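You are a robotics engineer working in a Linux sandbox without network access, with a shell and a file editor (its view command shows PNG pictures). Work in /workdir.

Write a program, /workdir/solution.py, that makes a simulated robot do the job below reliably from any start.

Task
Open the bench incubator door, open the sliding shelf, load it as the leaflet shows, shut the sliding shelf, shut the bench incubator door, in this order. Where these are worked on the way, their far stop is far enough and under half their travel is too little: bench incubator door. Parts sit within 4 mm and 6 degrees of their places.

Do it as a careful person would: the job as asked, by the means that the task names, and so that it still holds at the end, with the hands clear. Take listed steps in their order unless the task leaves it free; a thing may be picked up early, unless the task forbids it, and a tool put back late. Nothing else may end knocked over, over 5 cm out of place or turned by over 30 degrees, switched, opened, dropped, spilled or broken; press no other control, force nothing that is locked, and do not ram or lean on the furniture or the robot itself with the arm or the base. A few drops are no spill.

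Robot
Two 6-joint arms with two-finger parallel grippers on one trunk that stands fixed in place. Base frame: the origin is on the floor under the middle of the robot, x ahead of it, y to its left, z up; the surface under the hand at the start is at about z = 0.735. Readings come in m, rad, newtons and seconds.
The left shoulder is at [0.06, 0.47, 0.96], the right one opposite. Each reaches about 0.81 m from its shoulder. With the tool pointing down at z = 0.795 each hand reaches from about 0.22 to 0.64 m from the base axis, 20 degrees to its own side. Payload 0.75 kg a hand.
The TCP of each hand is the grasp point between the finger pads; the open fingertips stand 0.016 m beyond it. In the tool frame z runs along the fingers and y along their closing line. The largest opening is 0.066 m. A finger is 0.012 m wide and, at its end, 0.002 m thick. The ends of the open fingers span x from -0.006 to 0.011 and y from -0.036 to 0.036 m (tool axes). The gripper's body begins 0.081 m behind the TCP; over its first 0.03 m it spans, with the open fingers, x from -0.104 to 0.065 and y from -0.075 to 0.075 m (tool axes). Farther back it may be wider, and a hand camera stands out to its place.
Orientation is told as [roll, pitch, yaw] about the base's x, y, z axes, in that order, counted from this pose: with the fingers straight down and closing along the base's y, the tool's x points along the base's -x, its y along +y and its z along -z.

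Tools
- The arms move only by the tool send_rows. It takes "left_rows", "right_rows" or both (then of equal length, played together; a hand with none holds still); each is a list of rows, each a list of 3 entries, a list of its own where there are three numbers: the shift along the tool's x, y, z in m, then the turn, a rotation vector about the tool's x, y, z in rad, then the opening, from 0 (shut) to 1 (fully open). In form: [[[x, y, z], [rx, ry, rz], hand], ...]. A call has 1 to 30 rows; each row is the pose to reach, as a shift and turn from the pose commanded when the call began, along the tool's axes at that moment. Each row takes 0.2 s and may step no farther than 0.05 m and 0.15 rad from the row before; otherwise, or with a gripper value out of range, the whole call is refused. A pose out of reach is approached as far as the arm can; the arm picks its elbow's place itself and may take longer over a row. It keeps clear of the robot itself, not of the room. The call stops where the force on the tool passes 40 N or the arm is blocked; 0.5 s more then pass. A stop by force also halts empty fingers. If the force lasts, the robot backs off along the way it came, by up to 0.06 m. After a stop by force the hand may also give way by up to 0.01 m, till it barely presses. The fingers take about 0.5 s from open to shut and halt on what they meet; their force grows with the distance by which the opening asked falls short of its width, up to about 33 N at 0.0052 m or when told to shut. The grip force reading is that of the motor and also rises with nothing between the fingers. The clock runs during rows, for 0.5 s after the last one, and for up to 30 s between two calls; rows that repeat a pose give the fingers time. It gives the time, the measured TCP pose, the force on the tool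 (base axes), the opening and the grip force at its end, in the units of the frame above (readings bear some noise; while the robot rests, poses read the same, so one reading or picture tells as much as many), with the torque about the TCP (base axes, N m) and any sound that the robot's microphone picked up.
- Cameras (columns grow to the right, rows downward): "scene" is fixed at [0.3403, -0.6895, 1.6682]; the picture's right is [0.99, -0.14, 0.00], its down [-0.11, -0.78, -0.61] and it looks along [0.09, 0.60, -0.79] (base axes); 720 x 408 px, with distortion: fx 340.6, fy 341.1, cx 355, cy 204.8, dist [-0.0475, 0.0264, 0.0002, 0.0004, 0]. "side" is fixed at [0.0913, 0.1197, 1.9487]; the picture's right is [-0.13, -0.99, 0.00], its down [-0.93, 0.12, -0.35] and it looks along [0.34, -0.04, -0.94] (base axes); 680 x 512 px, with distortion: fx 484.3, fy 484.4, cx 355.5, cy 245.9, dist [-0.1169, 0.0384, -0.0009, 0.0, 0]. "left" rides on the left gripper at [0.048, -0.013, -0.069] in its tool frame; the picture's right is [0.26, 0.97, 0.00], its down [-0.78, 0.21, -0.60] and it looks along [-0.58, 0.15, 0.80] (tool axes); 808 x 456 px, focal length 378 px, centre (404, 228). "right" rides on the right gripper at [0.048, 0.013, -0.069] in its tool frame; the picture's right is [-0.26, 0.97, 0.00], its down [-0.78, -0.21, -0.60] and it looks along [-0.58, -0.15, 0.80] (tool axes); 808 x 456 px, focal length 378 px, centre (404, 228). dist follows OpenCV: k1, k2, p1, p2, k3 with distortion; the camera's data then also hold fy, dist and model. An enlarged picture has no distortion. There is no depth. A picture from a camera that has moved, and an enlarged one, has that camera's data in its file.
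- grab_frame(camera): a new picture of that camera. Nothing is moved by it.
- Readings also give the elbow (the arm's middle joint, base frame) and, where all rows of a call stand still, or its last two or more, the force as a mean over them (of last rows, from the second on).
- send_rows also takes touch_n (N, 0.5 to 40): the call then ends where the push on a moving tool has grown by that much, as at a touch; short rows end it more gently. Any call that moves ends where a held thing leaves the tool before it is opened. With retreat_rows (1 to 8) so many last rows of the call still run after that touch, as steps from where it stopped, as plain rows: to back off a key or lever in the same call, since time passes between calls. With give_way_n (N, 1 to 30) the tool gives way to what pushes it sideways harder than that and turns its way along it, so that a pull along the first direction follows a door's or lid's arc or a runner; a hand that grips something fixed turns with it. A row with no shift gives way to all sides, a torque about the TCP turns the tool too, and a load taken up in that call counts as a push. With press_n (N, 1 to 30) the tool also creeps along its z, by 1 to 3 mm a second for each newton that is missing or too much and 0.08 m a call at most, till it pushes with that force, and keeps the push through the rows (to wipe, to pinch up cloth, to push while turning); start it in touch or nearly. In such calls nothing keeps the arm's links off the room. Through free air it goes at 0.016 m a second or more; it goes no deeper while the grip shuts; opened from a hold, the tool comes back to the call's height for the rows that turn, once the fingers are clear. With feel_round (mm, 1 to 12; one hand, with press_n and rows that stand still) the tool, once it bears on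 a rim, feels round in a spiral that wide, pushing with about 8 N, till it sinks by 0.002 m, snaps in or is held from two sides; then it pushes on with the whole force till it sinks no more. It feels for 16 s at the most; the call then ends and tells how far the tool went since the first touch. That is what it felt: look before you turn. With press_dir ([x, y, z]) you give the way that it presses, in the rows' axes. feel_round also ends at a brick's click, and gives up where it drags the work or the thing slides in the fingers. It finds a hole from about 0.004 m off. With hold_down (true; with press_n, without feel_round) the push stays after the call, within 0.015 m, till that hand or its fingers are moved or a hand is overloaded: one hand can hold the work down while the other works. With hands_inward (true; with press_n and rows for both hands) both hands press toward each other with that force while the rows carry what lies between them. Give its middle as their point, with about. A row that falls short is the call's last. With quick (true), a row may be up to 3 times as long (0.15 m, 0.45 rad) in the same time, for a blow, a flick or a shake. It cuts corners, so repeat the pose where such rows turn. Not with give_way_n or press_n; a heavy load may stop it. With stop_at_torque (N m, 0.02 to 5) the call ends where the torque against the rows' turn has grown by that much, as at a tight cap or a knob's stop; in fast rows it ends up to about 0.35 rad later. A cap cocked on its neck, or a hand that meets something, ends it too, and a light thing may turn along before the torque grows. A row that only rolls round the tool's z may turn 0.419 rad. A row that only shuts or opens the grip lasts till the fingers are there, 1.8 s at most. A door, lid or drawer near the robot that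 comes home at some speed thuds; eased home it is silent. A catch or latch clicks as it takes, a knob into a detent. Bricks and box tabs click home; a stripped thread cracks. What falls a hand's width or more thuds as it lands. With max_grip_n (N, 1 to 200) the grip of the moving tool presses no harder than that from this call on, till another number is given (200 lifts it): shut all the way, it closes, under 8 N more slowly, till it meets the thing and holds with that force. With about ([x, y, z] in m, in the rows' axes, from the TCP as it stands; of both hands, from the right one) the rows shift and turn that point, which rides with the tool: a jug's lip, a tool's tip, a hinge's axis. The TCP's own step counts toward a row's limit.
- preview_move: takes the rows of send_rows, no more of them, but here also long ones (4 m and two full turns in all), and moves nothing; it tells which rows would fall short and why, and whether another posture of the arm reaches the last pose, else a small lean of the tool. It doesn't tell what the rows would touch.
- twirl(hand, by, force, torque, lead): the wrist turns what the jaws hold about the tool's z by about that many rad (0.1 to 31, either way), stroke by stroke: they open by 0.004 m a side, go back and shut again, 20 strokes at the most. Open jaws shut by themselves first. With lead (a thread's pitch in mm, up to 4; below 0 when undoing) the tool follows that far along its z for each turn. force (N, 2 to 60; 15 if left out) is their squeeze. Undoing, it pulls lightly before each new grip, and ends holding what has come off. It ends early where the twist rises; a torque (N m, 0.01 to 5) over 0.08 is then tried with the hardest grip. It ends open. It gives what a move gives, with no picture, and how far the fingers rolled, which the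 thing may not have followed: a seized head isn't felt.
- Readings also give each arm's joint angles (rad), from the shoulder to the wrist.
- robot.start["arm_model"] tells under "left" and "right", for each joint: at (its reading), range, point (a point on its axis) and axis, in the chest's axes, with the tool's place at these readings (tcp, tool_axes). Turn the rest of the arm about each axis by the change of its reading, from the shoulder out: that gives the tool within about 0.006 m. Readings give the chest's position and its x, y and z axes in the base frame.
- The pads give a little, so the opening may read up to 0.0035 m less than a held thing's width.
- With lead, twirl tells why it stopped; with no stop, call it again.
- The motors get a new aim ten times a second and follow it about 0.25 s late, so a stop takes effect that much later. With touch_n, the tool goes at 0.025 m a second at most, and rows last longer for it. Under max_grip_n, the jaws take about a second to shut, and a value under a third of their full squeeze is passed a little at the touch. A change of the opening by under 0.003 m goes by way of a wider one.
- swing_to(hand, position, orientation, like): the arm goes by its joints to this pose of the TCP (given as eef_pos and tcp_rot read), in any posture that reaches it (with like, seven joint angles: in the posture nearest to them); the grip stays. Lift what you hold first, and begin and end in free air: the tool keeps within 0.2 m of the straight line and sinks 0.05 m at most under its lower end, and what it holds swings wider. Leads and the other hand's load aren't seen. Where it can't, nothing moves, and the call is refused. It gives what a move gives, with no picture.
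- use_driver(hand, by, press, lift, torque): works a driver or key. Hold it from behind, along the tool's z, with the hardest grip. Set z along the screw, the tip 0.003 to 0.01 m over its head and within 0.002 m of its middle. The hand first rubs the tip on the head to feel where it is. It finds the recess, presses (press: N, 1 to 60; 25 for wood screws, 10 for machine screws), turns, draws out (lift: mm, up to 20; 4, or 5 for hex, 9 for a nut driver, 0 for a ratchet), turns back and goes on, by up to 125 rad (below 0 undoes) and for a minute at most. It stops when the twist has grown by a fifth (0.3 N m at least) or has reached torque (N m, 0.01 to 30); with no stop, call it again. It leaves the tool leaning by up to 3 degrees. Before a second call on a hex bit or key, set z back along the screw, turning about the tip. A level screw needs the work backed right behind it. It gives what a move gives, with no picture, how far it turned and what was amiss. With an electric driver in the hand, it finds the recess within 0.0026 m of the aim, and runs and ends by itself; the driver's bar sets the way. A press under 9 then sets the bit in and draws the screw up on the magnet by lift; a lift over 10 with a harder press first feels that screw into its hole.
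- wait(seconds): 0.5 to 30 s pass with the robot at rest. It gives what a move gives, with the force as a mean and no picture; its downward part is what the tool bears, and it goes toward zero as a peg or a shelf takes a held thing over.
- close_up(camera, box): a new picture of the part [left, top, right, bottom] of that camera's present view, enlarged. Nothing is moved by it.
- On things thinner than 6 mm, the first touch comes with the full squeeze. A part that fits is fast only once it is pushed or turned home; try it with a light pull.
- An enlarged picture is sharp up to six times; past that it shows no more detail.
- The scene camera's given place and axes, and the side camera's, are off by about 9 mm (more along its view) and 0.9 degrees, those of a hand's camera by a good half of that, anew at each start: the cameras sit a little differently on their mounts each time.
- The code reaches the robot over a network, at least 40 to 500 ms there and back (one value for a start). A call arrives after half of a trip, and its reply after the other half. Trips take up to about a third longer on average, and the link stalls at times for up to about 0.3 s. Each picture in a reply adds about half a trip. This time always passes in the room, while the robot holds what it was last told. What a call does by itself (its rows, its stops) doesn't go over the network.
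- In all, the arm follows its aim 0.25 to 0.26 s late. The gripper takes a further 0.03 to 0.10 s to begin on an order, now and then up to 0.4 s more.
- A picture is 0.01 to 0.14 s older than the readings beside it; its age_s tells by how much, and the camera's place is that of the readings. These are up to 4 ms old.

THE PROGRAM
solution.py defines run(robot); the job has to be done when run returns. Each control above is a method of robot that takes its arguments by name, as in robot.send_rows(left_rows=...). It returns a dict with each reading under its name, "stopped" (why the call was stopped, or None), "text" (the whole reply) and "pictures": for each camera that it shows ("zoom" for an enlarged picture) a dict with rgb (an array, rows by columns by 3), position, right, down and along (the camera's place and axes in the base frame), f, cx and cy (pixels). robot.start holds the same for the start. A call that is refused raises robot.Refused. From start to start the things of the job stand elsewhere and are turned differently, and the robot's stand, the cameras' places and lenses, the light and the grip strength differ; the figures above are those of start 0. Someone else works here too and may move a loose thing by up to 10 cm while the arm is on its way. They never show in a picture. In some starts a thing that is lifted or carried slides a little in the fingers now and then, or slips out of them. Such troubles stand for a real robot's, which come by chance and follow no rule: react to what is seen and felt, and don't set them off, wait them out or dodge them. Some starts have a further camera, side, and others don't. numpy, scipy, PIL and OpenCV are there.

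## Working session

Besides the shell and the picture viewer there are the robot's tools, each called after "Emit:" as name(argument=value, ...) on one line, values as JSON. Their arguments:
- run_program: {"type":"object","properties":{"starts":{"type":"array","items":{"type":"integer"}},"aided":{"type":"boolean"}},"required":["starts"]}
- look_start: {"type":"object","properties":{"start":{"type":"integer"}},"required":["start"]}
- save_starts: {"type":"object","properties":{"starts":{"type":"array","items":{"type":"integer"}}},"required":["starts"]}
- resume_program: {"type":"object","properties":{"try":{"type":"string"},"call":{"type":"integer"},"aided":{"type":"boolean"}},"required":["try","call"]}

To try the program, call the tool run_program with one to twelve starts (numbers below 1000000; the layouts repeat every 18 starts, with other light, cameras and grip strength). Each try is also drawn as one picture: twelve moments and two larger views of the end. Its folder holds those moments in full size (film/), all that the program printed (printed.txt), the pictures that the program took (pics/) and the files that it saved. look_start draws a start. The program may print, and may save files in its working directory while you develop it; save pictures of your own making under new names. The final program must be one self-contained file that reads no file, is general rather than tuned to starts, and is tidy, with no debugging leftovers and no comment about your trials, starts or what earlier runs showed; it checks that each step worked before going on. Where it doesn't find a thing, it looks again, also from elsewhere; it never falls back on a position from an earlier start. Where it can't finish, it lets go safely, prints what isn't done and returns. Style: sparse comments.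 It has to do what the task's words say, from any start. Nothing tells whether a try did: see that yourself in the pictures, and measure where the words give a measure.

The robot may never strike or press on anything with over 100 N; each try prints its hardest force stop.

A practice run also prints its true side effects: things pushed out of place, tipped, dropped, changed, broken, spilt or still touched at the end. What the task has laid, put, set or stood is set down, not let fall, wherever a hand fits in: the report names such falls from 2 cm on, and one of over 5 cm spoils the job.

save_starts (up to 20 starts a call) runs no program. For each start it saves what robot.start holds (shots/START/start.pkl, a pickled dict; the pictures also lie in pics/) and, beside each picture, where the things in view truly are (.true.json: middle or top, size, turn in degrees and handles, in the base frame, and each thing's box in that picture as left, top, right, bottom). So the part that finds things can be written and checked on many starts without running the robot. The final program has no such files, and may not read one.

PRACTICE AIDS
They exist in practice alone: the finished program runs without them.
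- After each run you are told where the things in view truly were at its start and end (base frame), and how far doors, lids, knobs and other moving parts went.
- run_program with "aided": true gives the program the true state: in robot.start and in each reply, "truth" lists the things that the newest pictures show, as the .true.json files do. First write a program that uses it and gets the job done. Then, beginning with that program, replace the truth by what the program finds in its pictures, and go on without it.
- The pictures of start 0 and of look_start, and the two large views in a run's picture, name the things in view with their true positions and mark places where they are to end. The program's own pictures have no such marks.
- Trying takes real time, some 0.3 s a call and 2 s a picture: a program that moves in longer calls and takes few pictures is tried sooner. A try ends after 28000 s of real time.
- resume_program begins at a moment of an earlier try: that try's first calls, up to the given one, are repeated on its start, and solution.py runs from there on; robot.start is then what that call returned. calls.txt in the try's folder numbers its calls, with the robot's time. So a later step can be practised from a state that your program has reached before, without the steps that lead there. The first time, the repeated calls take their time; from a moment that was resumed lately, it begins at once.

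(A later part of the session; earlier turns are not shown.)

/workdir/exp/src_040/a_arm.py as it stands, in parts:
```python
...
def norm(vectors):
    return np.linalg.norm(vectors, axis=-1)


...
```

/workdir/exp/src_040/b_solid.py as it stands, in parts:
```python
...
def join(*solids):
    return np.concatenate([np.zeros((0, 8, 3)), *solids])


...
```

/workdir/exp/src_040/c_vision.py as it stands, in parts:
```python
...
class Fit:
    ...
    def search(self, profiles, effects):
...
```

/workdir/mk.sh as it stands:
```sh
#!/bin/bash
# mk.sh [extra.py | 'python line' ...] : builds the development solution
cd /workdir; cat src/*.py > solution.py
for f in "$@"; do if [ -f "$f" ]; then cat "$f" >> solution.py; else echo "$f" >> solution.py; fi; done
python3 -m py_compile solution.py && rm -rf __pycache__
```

```bash
cd /workdir; cat > exp/around.py <<'E'
import glob,os,cv2,numpy as np,sys
def pics(run):
    fs=sorted((f for f in glob.glob(f'/workdir/runs/{run}/pics/*.png') if '/000_' not in f),key=lambda f:int(os.path.basename(f).split('_')[0]))
    cs=[int(l.split()[0]) for l in open(f'/workdir/runs/{run}/calls.txt') if 'grab_frame' in l]
    assert len(fs)==len(cs),(len(fs),len(cs)); return list(zip(cs,fs))
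rows=[]
for a in sys.argv[1:]:
    run,c=a.split('@'); P=pics(run); i=next(k for k,(n,_) in enumerate(P) if n>int(c)); row=[]
    for n,f in [P[k] for k in (i-2,i-1,i,i+3,min(i+5,len(P)-1))]:
        im=cv2.resize(cv2.imread(f),(396,223),interpolation=cv2.INTER_AREA); cv2.putText(im,f'{run[-3:]} call {n} {f[-9:-4]}',(5,18),0,.55,(0,255,255),2); row.append(im)
    rows.append(np.hstack(row))
cv2.imwrite('/workdir/v/chk.png',np.vstack(rows))
E
python3 exp/around.py 040_start313@89 040_start313@185 040_start313@854 040_start315@447 040_start315@855 040_start321@233 040_start321@846; for a in 313:89 313:185 313:854 315:447 315:855 321:233 321:846; do s=${a%:*}; c=${a#*:}; echo "$a: $(sed -n "$((c-9)),$((c+3))p" runs/040_start$s/calls.txt | awk '{printf "%s(%.1f) ", substr($4,1,2), $2-t; t=$2}')"; done
```

```text
313:89: se(192.5) gr(0.2) se(6.8) se(4.3) gr(0.2) se(2.1) se(1.0) se(1.7) se(0.9) sw(1.1) se(0.9) se(0.8) se(0.9) 
313:185: gr(419.1) se(2.8) se(6.7) se(1.8) se(3.5) se(2.7) gr(0.2) se(2.1) se(0.8) sw(0.9) se(1.1) se(1.7) se(2.4) 
313:854: gr(1872.4) se(1.9) se(1.0) se(1.1) se(1.1) se(1.5) gr(0.2) se(1.6) se(3.8) sw(0.9) se(0.9) se(0.8) se(1.1) 
315:447: se(944.7) se(1.7) gr(0.2) se(1.6) se(4.1) se(3.5) se(5.7) se(3.0) se(0.9) sw(0.9) se(0.9) se(0.9) se(1.1) 
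315:855: se(1818.8) se(1.1) se(1.1) se(1.1) se(2.7) gr(0.2) se(2.4) se(5.1) se(2.7) sw(1.0) se(0.9) se(0.9) se(1.1) 
321:233: se(479.0) se(1.0) se(1.5) gr(0.1) se(2.1) gr(0.1) se(2.0) gr(0.1) se(2.0) sw(0.8) se(0.8) se(0.8) se(1.0) 
321:846: se(1730.4) se(1.0) se(1.0) se(1.0) se(1.1) se(1.0) se(1.0) se(1.0) se(1.3) sw(0.8) se(0.8) se(1.0) se(2.3) Traceback (most recent call last):
  File "/workdir/exp/around.py", line 9, in <module>
    for n,f in [P[k] for k in (i-2,i-1,i,i+3,min(i+5,len(P)-1))]:
                ~^^^
IndexError: list index out of range
```

View /workdir/v/chk.png

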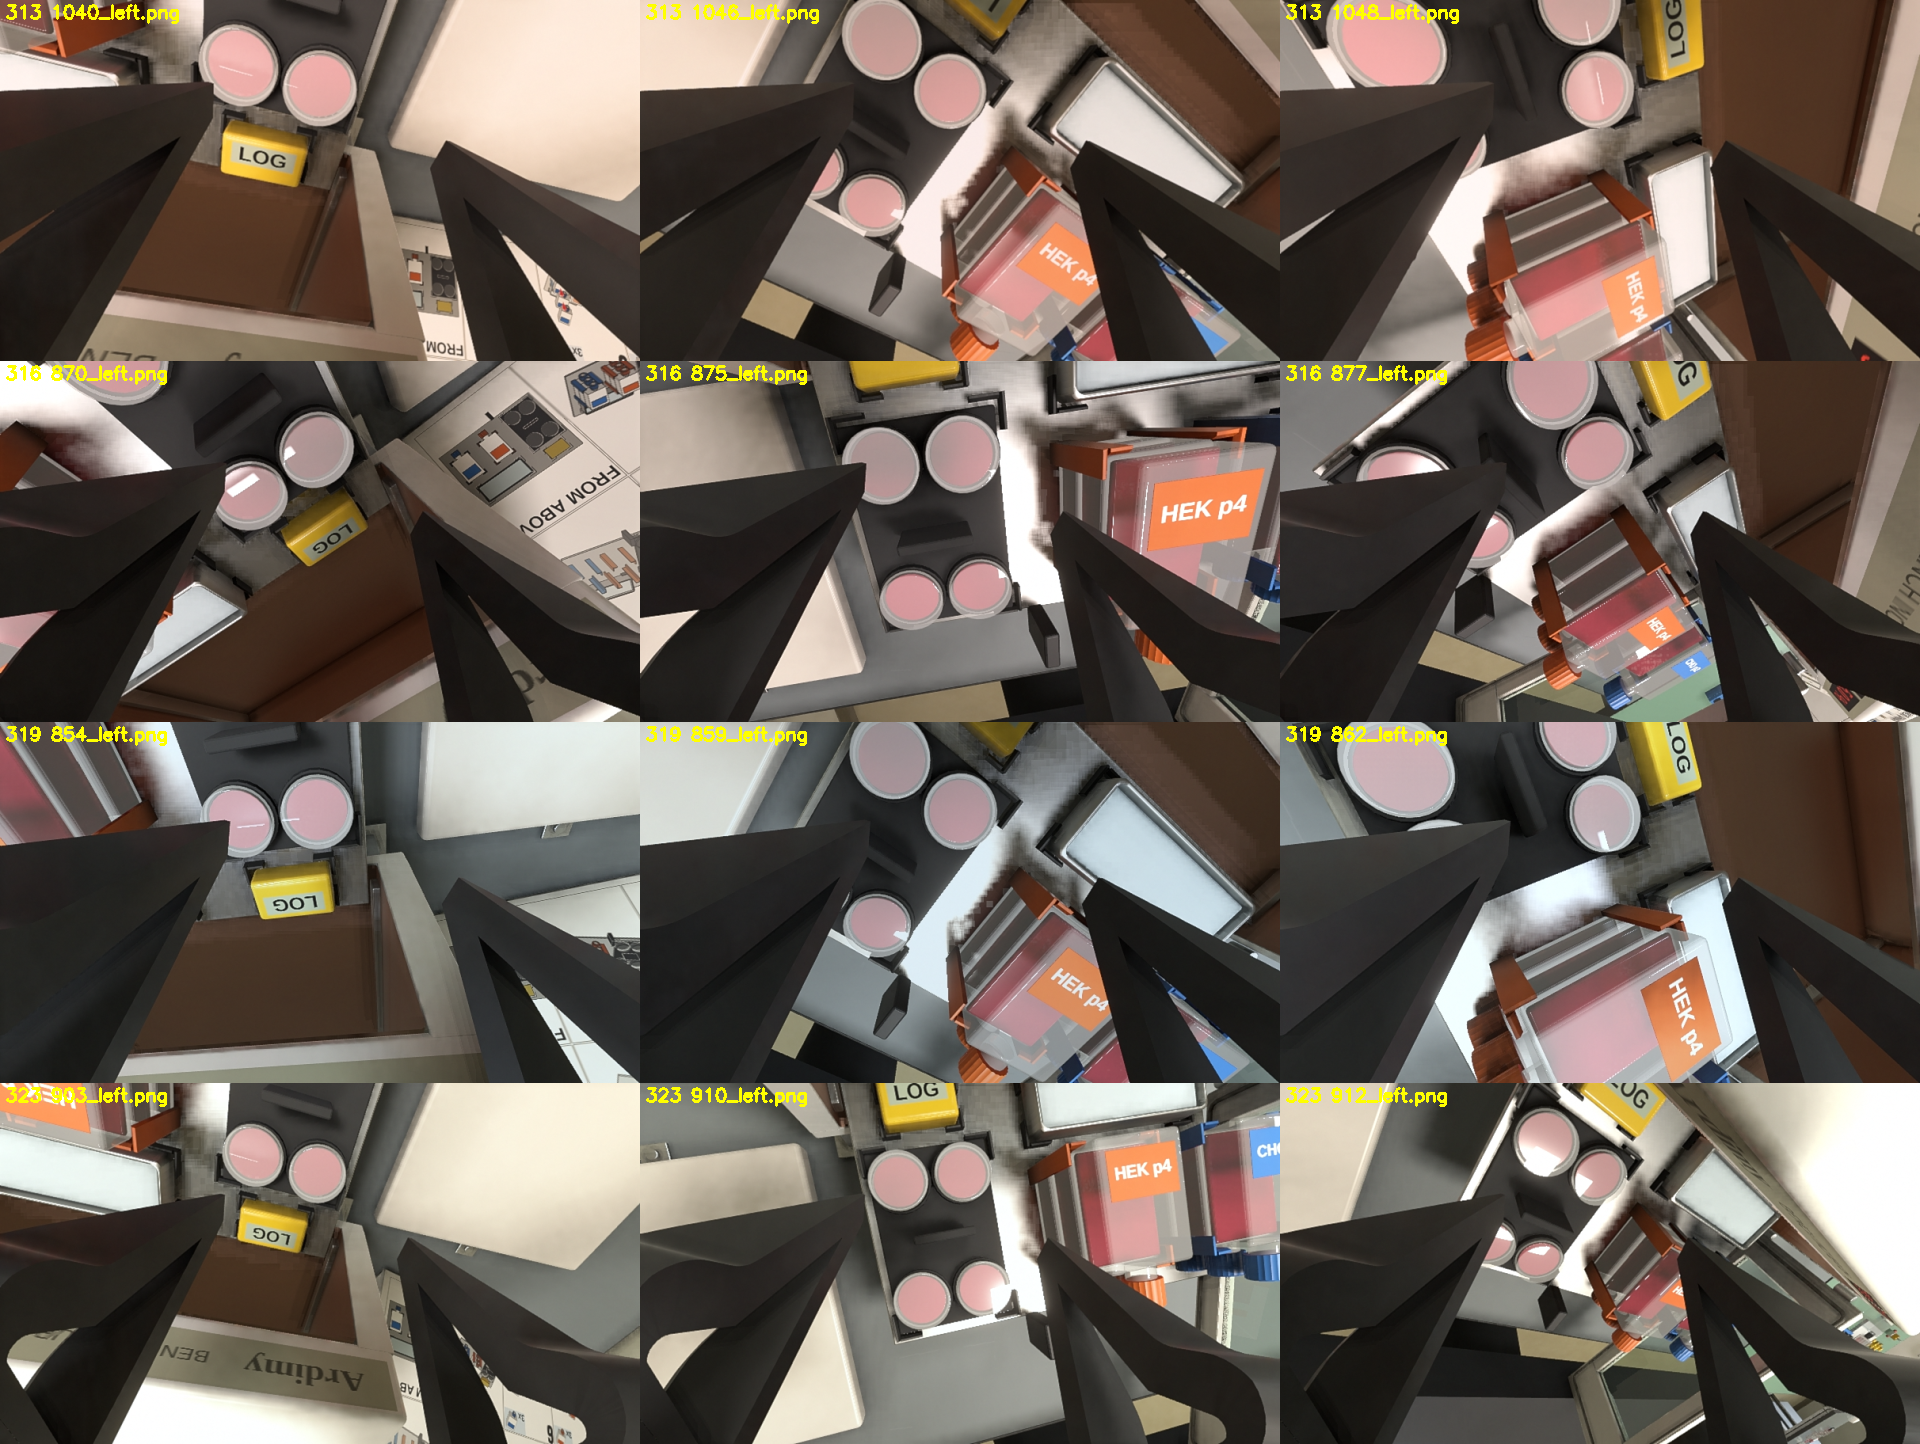

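```bash
cd /workdir; sed -i 's/\[P\[k\] for k in (i-2,i-1,i,i+3,min(i+5,len(P)-1))\]/[P[min(k,len(P)-1)] for k in (i-2,i-1,i,i+3,i+5)]/; s#v/chk.png#v/around.png#' exp/around.py; python3 exp/around.py 040_start313@89 040_start313@185 040_start313@854 040_start315@447 040_start315@855 040_start321@233 040_start321@846
```

```text
(no output)
```

View /workdir/v/around.png

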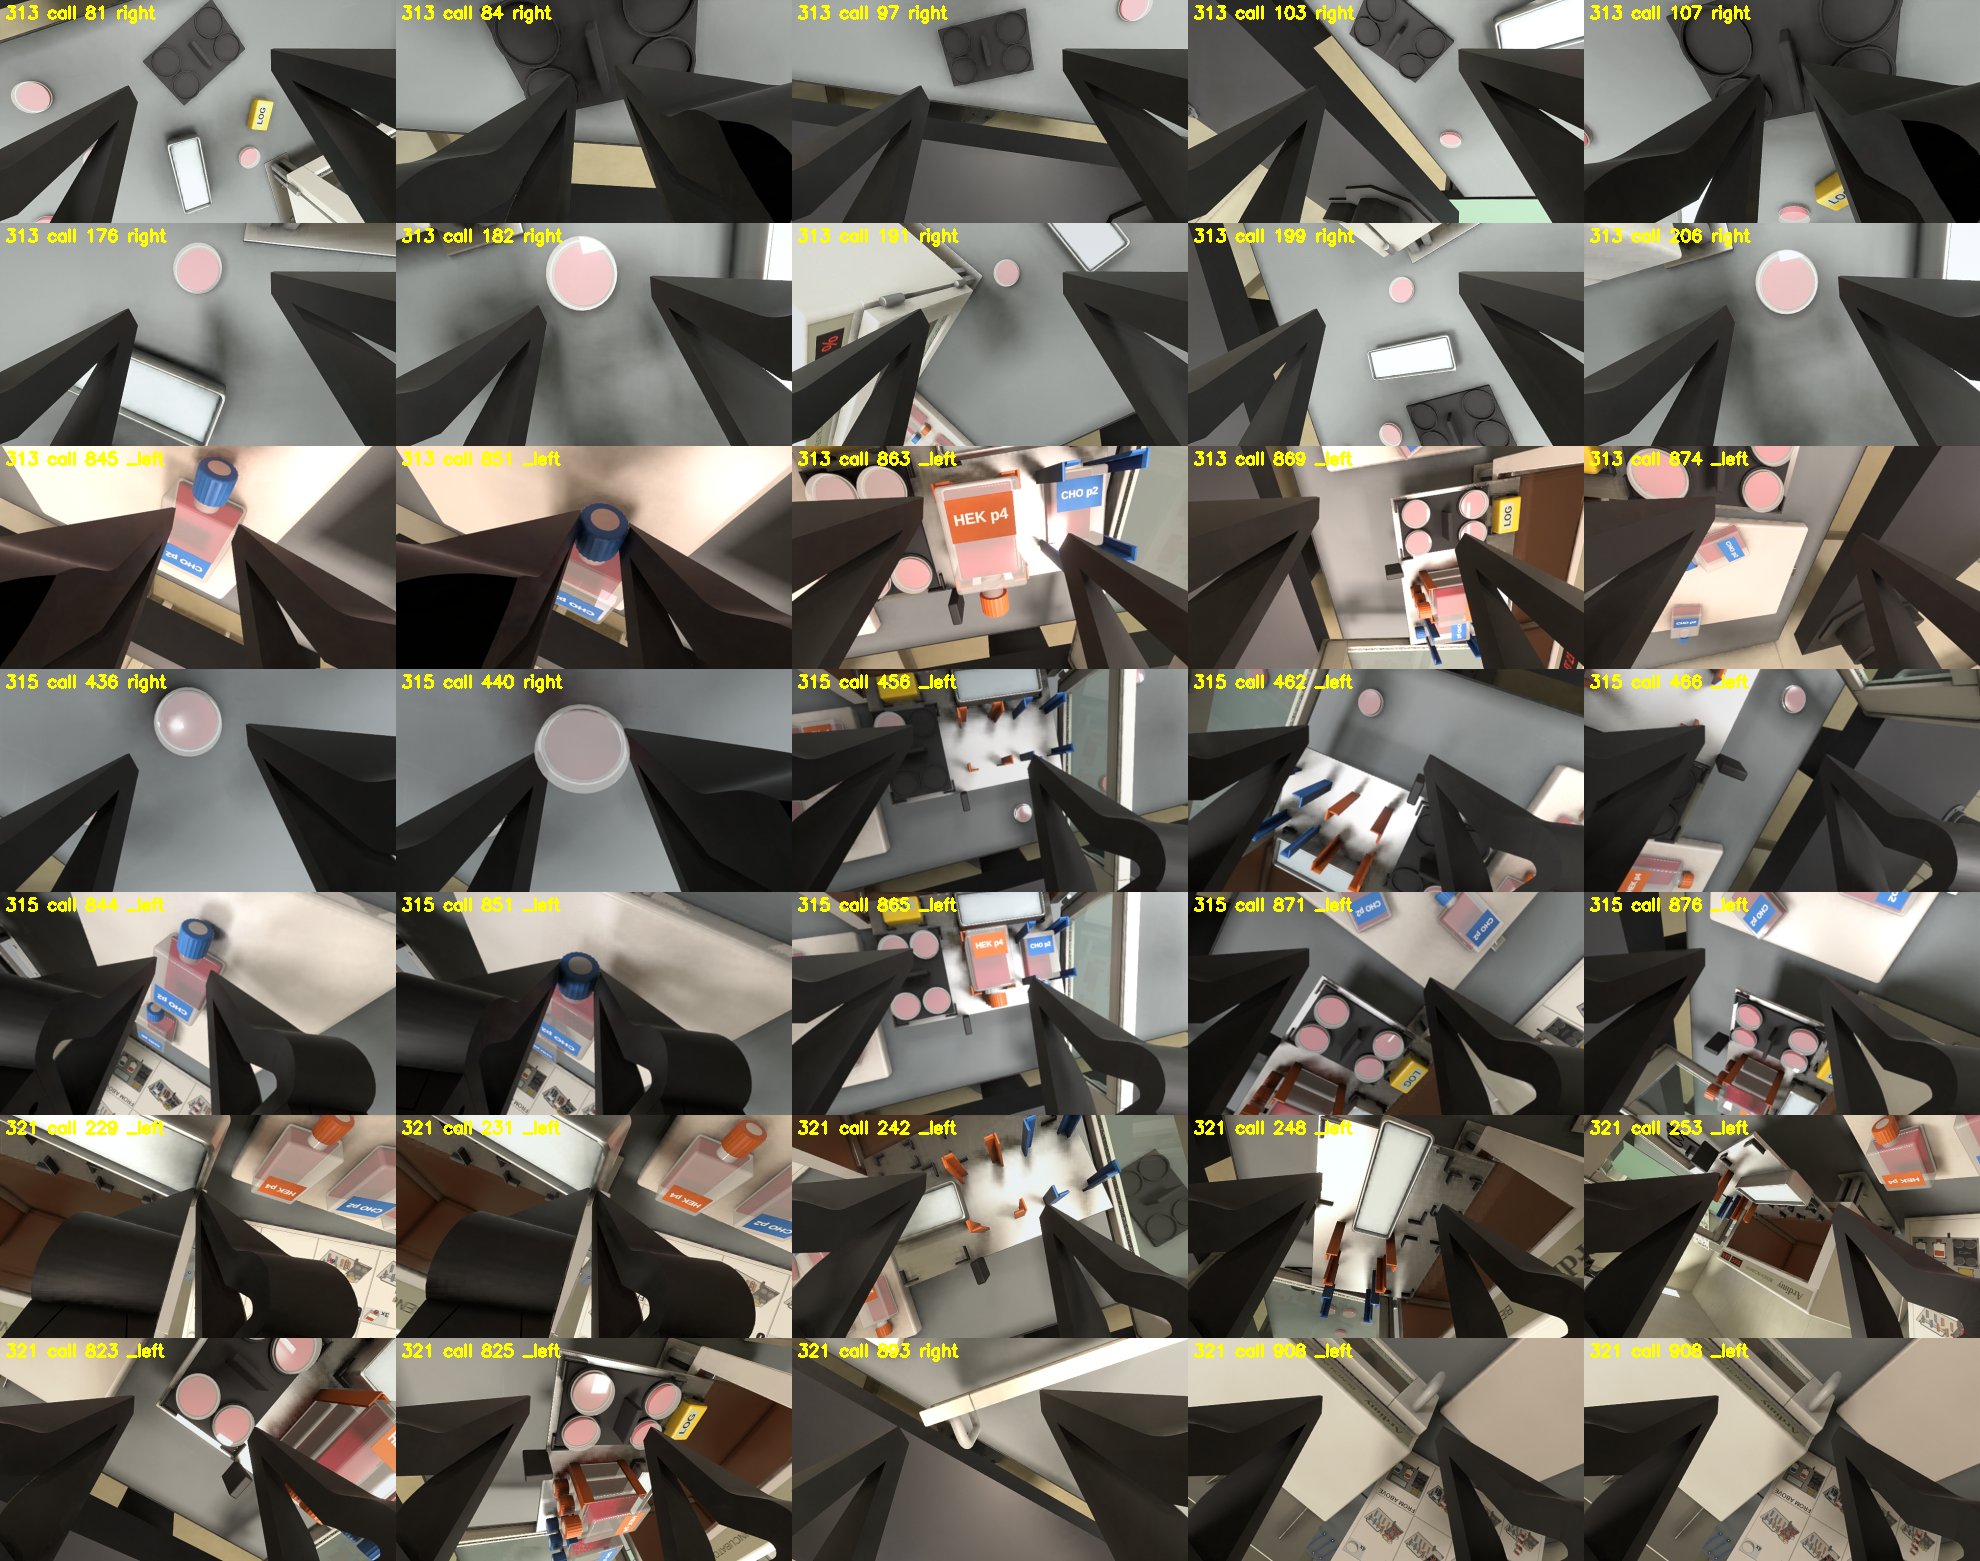

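```bash
cd /workdir; sed -n 824,880p runs/040_start321/calls.txt | awk '{printf "%s:%s(%.1f) ", $1, substr($4,1,2), $2-t; t=$2}'; echo; for d in runs/033_start2{16,17,18,19,20,21} runs/038_start{306,310}; do echo "## $d"; ./lg $(basename $d) | sed -n '/shutting the shelf/,/shutting the door/p' | grep '\] shelf' | python3 -c "
import sys,re,numpy as np
o=[]
for l in sys.stdin:
    m=re.search(r'shelf (\S+) (\S+) \[([^\]]*)\]\s*$',l)
    if m: f=np.array(m[3].split(),float); o.append('%.0f/%.1f:%.0f(%.0f)'%(float(m[1])*1e3,float(m[2])*1e3,np.linalg.norm(f),f[0]))
print(' '.join(o))"; done; grep -h 'RETRY' runs/03[38]_*/dbg.txt runs/029_*/dbg.txt | sed 's/^\[[0-9]*\] //; s/row [0-9]*/row/' | cut -c1-130 | sort | uniq -c | sort -rn
```

```text
824:se(1707.6) 825:gr(0.1) 826:se(4.5) 827:se(1.4) 828:se(2.1) 829:se(1.0) 830:se(6.6) 831:se(1.0) 832:se(1.0) 833:se(1.0) 834:se(1.0) 835:se(1.1) 836:se(1.0) 837:se(1.0) 838:se(1.0) 839:se(1.0) 840:se(1.0) 841:se(1.1) 842:se(1.0) 843:se(1.0) 844:se(1.0) 845:se(1.3) 846:sw(0.8) 847:se(0.8) 848:se(1.0) 849:se(2.3) 850:se(0.8) 851:se(0.8) 852:se(1.2) 853:se(2.3) 854:se(1.0) 855:se(1.8) 856:se(0.8) 857:se(1.1) 858:se(2.2) 859:se(1.2) 860:se(2.2) 861:se(1.0) 862:se(1.4) 863:se(1.1) 864:se(1.0) 865:se(1.0) 866:se(1.0) 867:se(1.0) 868:se(1.1) 869:se(1.0) 870:se(1.0) 871:se(1.0) 872:se(1.0) 873:se(1.0) 874:se(1.0) 875:se(1.1) 876:se(1.0) 877:se(1.0) 878:se(0.8) 879:se(1.0) 880:se(2.2) 
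## runs/033_start216
6/7.1:21(-13) 5/6.2:20(-13) 4/5.8:21(-14) 3/4.0:22(-14) 2/2.8:21(-13) 1/2.2:21(-14) 0/1.2:20(-13) -1/0.7:26(-17) -2/0.5:31(-21) -3/0.4:31(-22)
## runs/033_start217
6/8.4:22(-15) 5/7.6:21(-14) 4/5.5:23(-14) 3/4.5:23(-14) 2/3.6:25(-15) 1/2.5:23(-14) 0/1.6:23(-15) -1/0.3:28(-18) -2/0.2:27(-18) -3/0.2:28(-19) -4/0.1:32(-22)
## runs/033_start218
6/8.7:25(-14) 5/8.2:24(-15) 4/6.4:24(-14) 3/5.8:25(-15) 2/4.1:25(-15) 1/3.6:24(-14) 0/3.3:29(-17) -1/3.2:28(-18) -2/3.2:35(-22) 6/6.0:27(16) 5/6.1:21(-12) 4/5.2:25(-14) 6/7.5:28(15) 5/6.5:25(-14) 4/4.9:28(-16) 6/5.4:22(13) 5/5.4:20(-12) 4/4.9:26(-16)
## runs/033_start219
6/8.1:22(-17) 5/5.8:23(-15) 4/4.5:23(-15) 3/4.1:15(-10) 2/3.9:22(-15) 1/3.5:21(-15) 0/1.9:23(-16) -1/1.0:27(-18) -2/0.9:32(-22) -3/0.9:35(-25)
## runs/033_start220
6/8.4:21(-15) 5/6.4:22(-14) 4/4.9:22(-15) 3/4.2:21(-15) 2/2.2:22(-14) 1/0.8:22(-14) 0/0.5:21(-15) -1/0.4:25(-17) -2/0.3:31(-22) -3/0.3:36(-26)
## runs/033_start221
6/8.7:24(-15) 5/7.5:17(-12) 4/5.6:23(-15) 3/5.3:21(-14) 2/5.1:21(-14) 1/3.8:16(-11) 0/2.2:24(-16) -1/1.2:17(-10) -2/0.4:27(-17) -3/0.4:31(-20) -4/0.3:28(-19) -5/0.2:37(-26)
## runs/038_start306

## runs/038_start310

      7 !!!! RETRY there is no way to move the dish
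      4 !!!! RETRY the left arm was stopped: stopped in row (left hand): the held thing left the tool; the commanded pose is now the measu
      3 !!!! RETRY the shelf is not shut
      3 !!!! RETRY the hand has no room to set the dish down as it is held
      2 !!!! RETRY the right arm was stopped: stopped in row (right hand): the force on the tool passed its limit at 40 N (the readings ar
      2 !!!! RETRY the pan has moved
      2 !!!! RETRY the logger has moved
      1 !!!! RETRY the logger is not where it was
      1 !!!! RETRY the left arm was stopped: stopped in row (left hand): the force on the tool passed its limit at 40 N (the readings are 
      1 !!!! RETRY the hand has no room to set the pan down as it is held
      1 !!!! RETRY the hand has no room to set the logger down as it is held
      1 !!!! RETRY the dish is not where it was
      1 !!!! RETRY the dish has moved
      1 !!!! RETRY the dish does not go into its place
      1 !!!! RETRY the carrier is not where it was
      1 !!!! RETRY the carrier has moved
      1 !!!! RETRY the blue flask slipped out
```

```bash
cd /workdir; ./mk.sh; rm -rf runs/02[0-6]_*/pics
```

```text
(no output)
```

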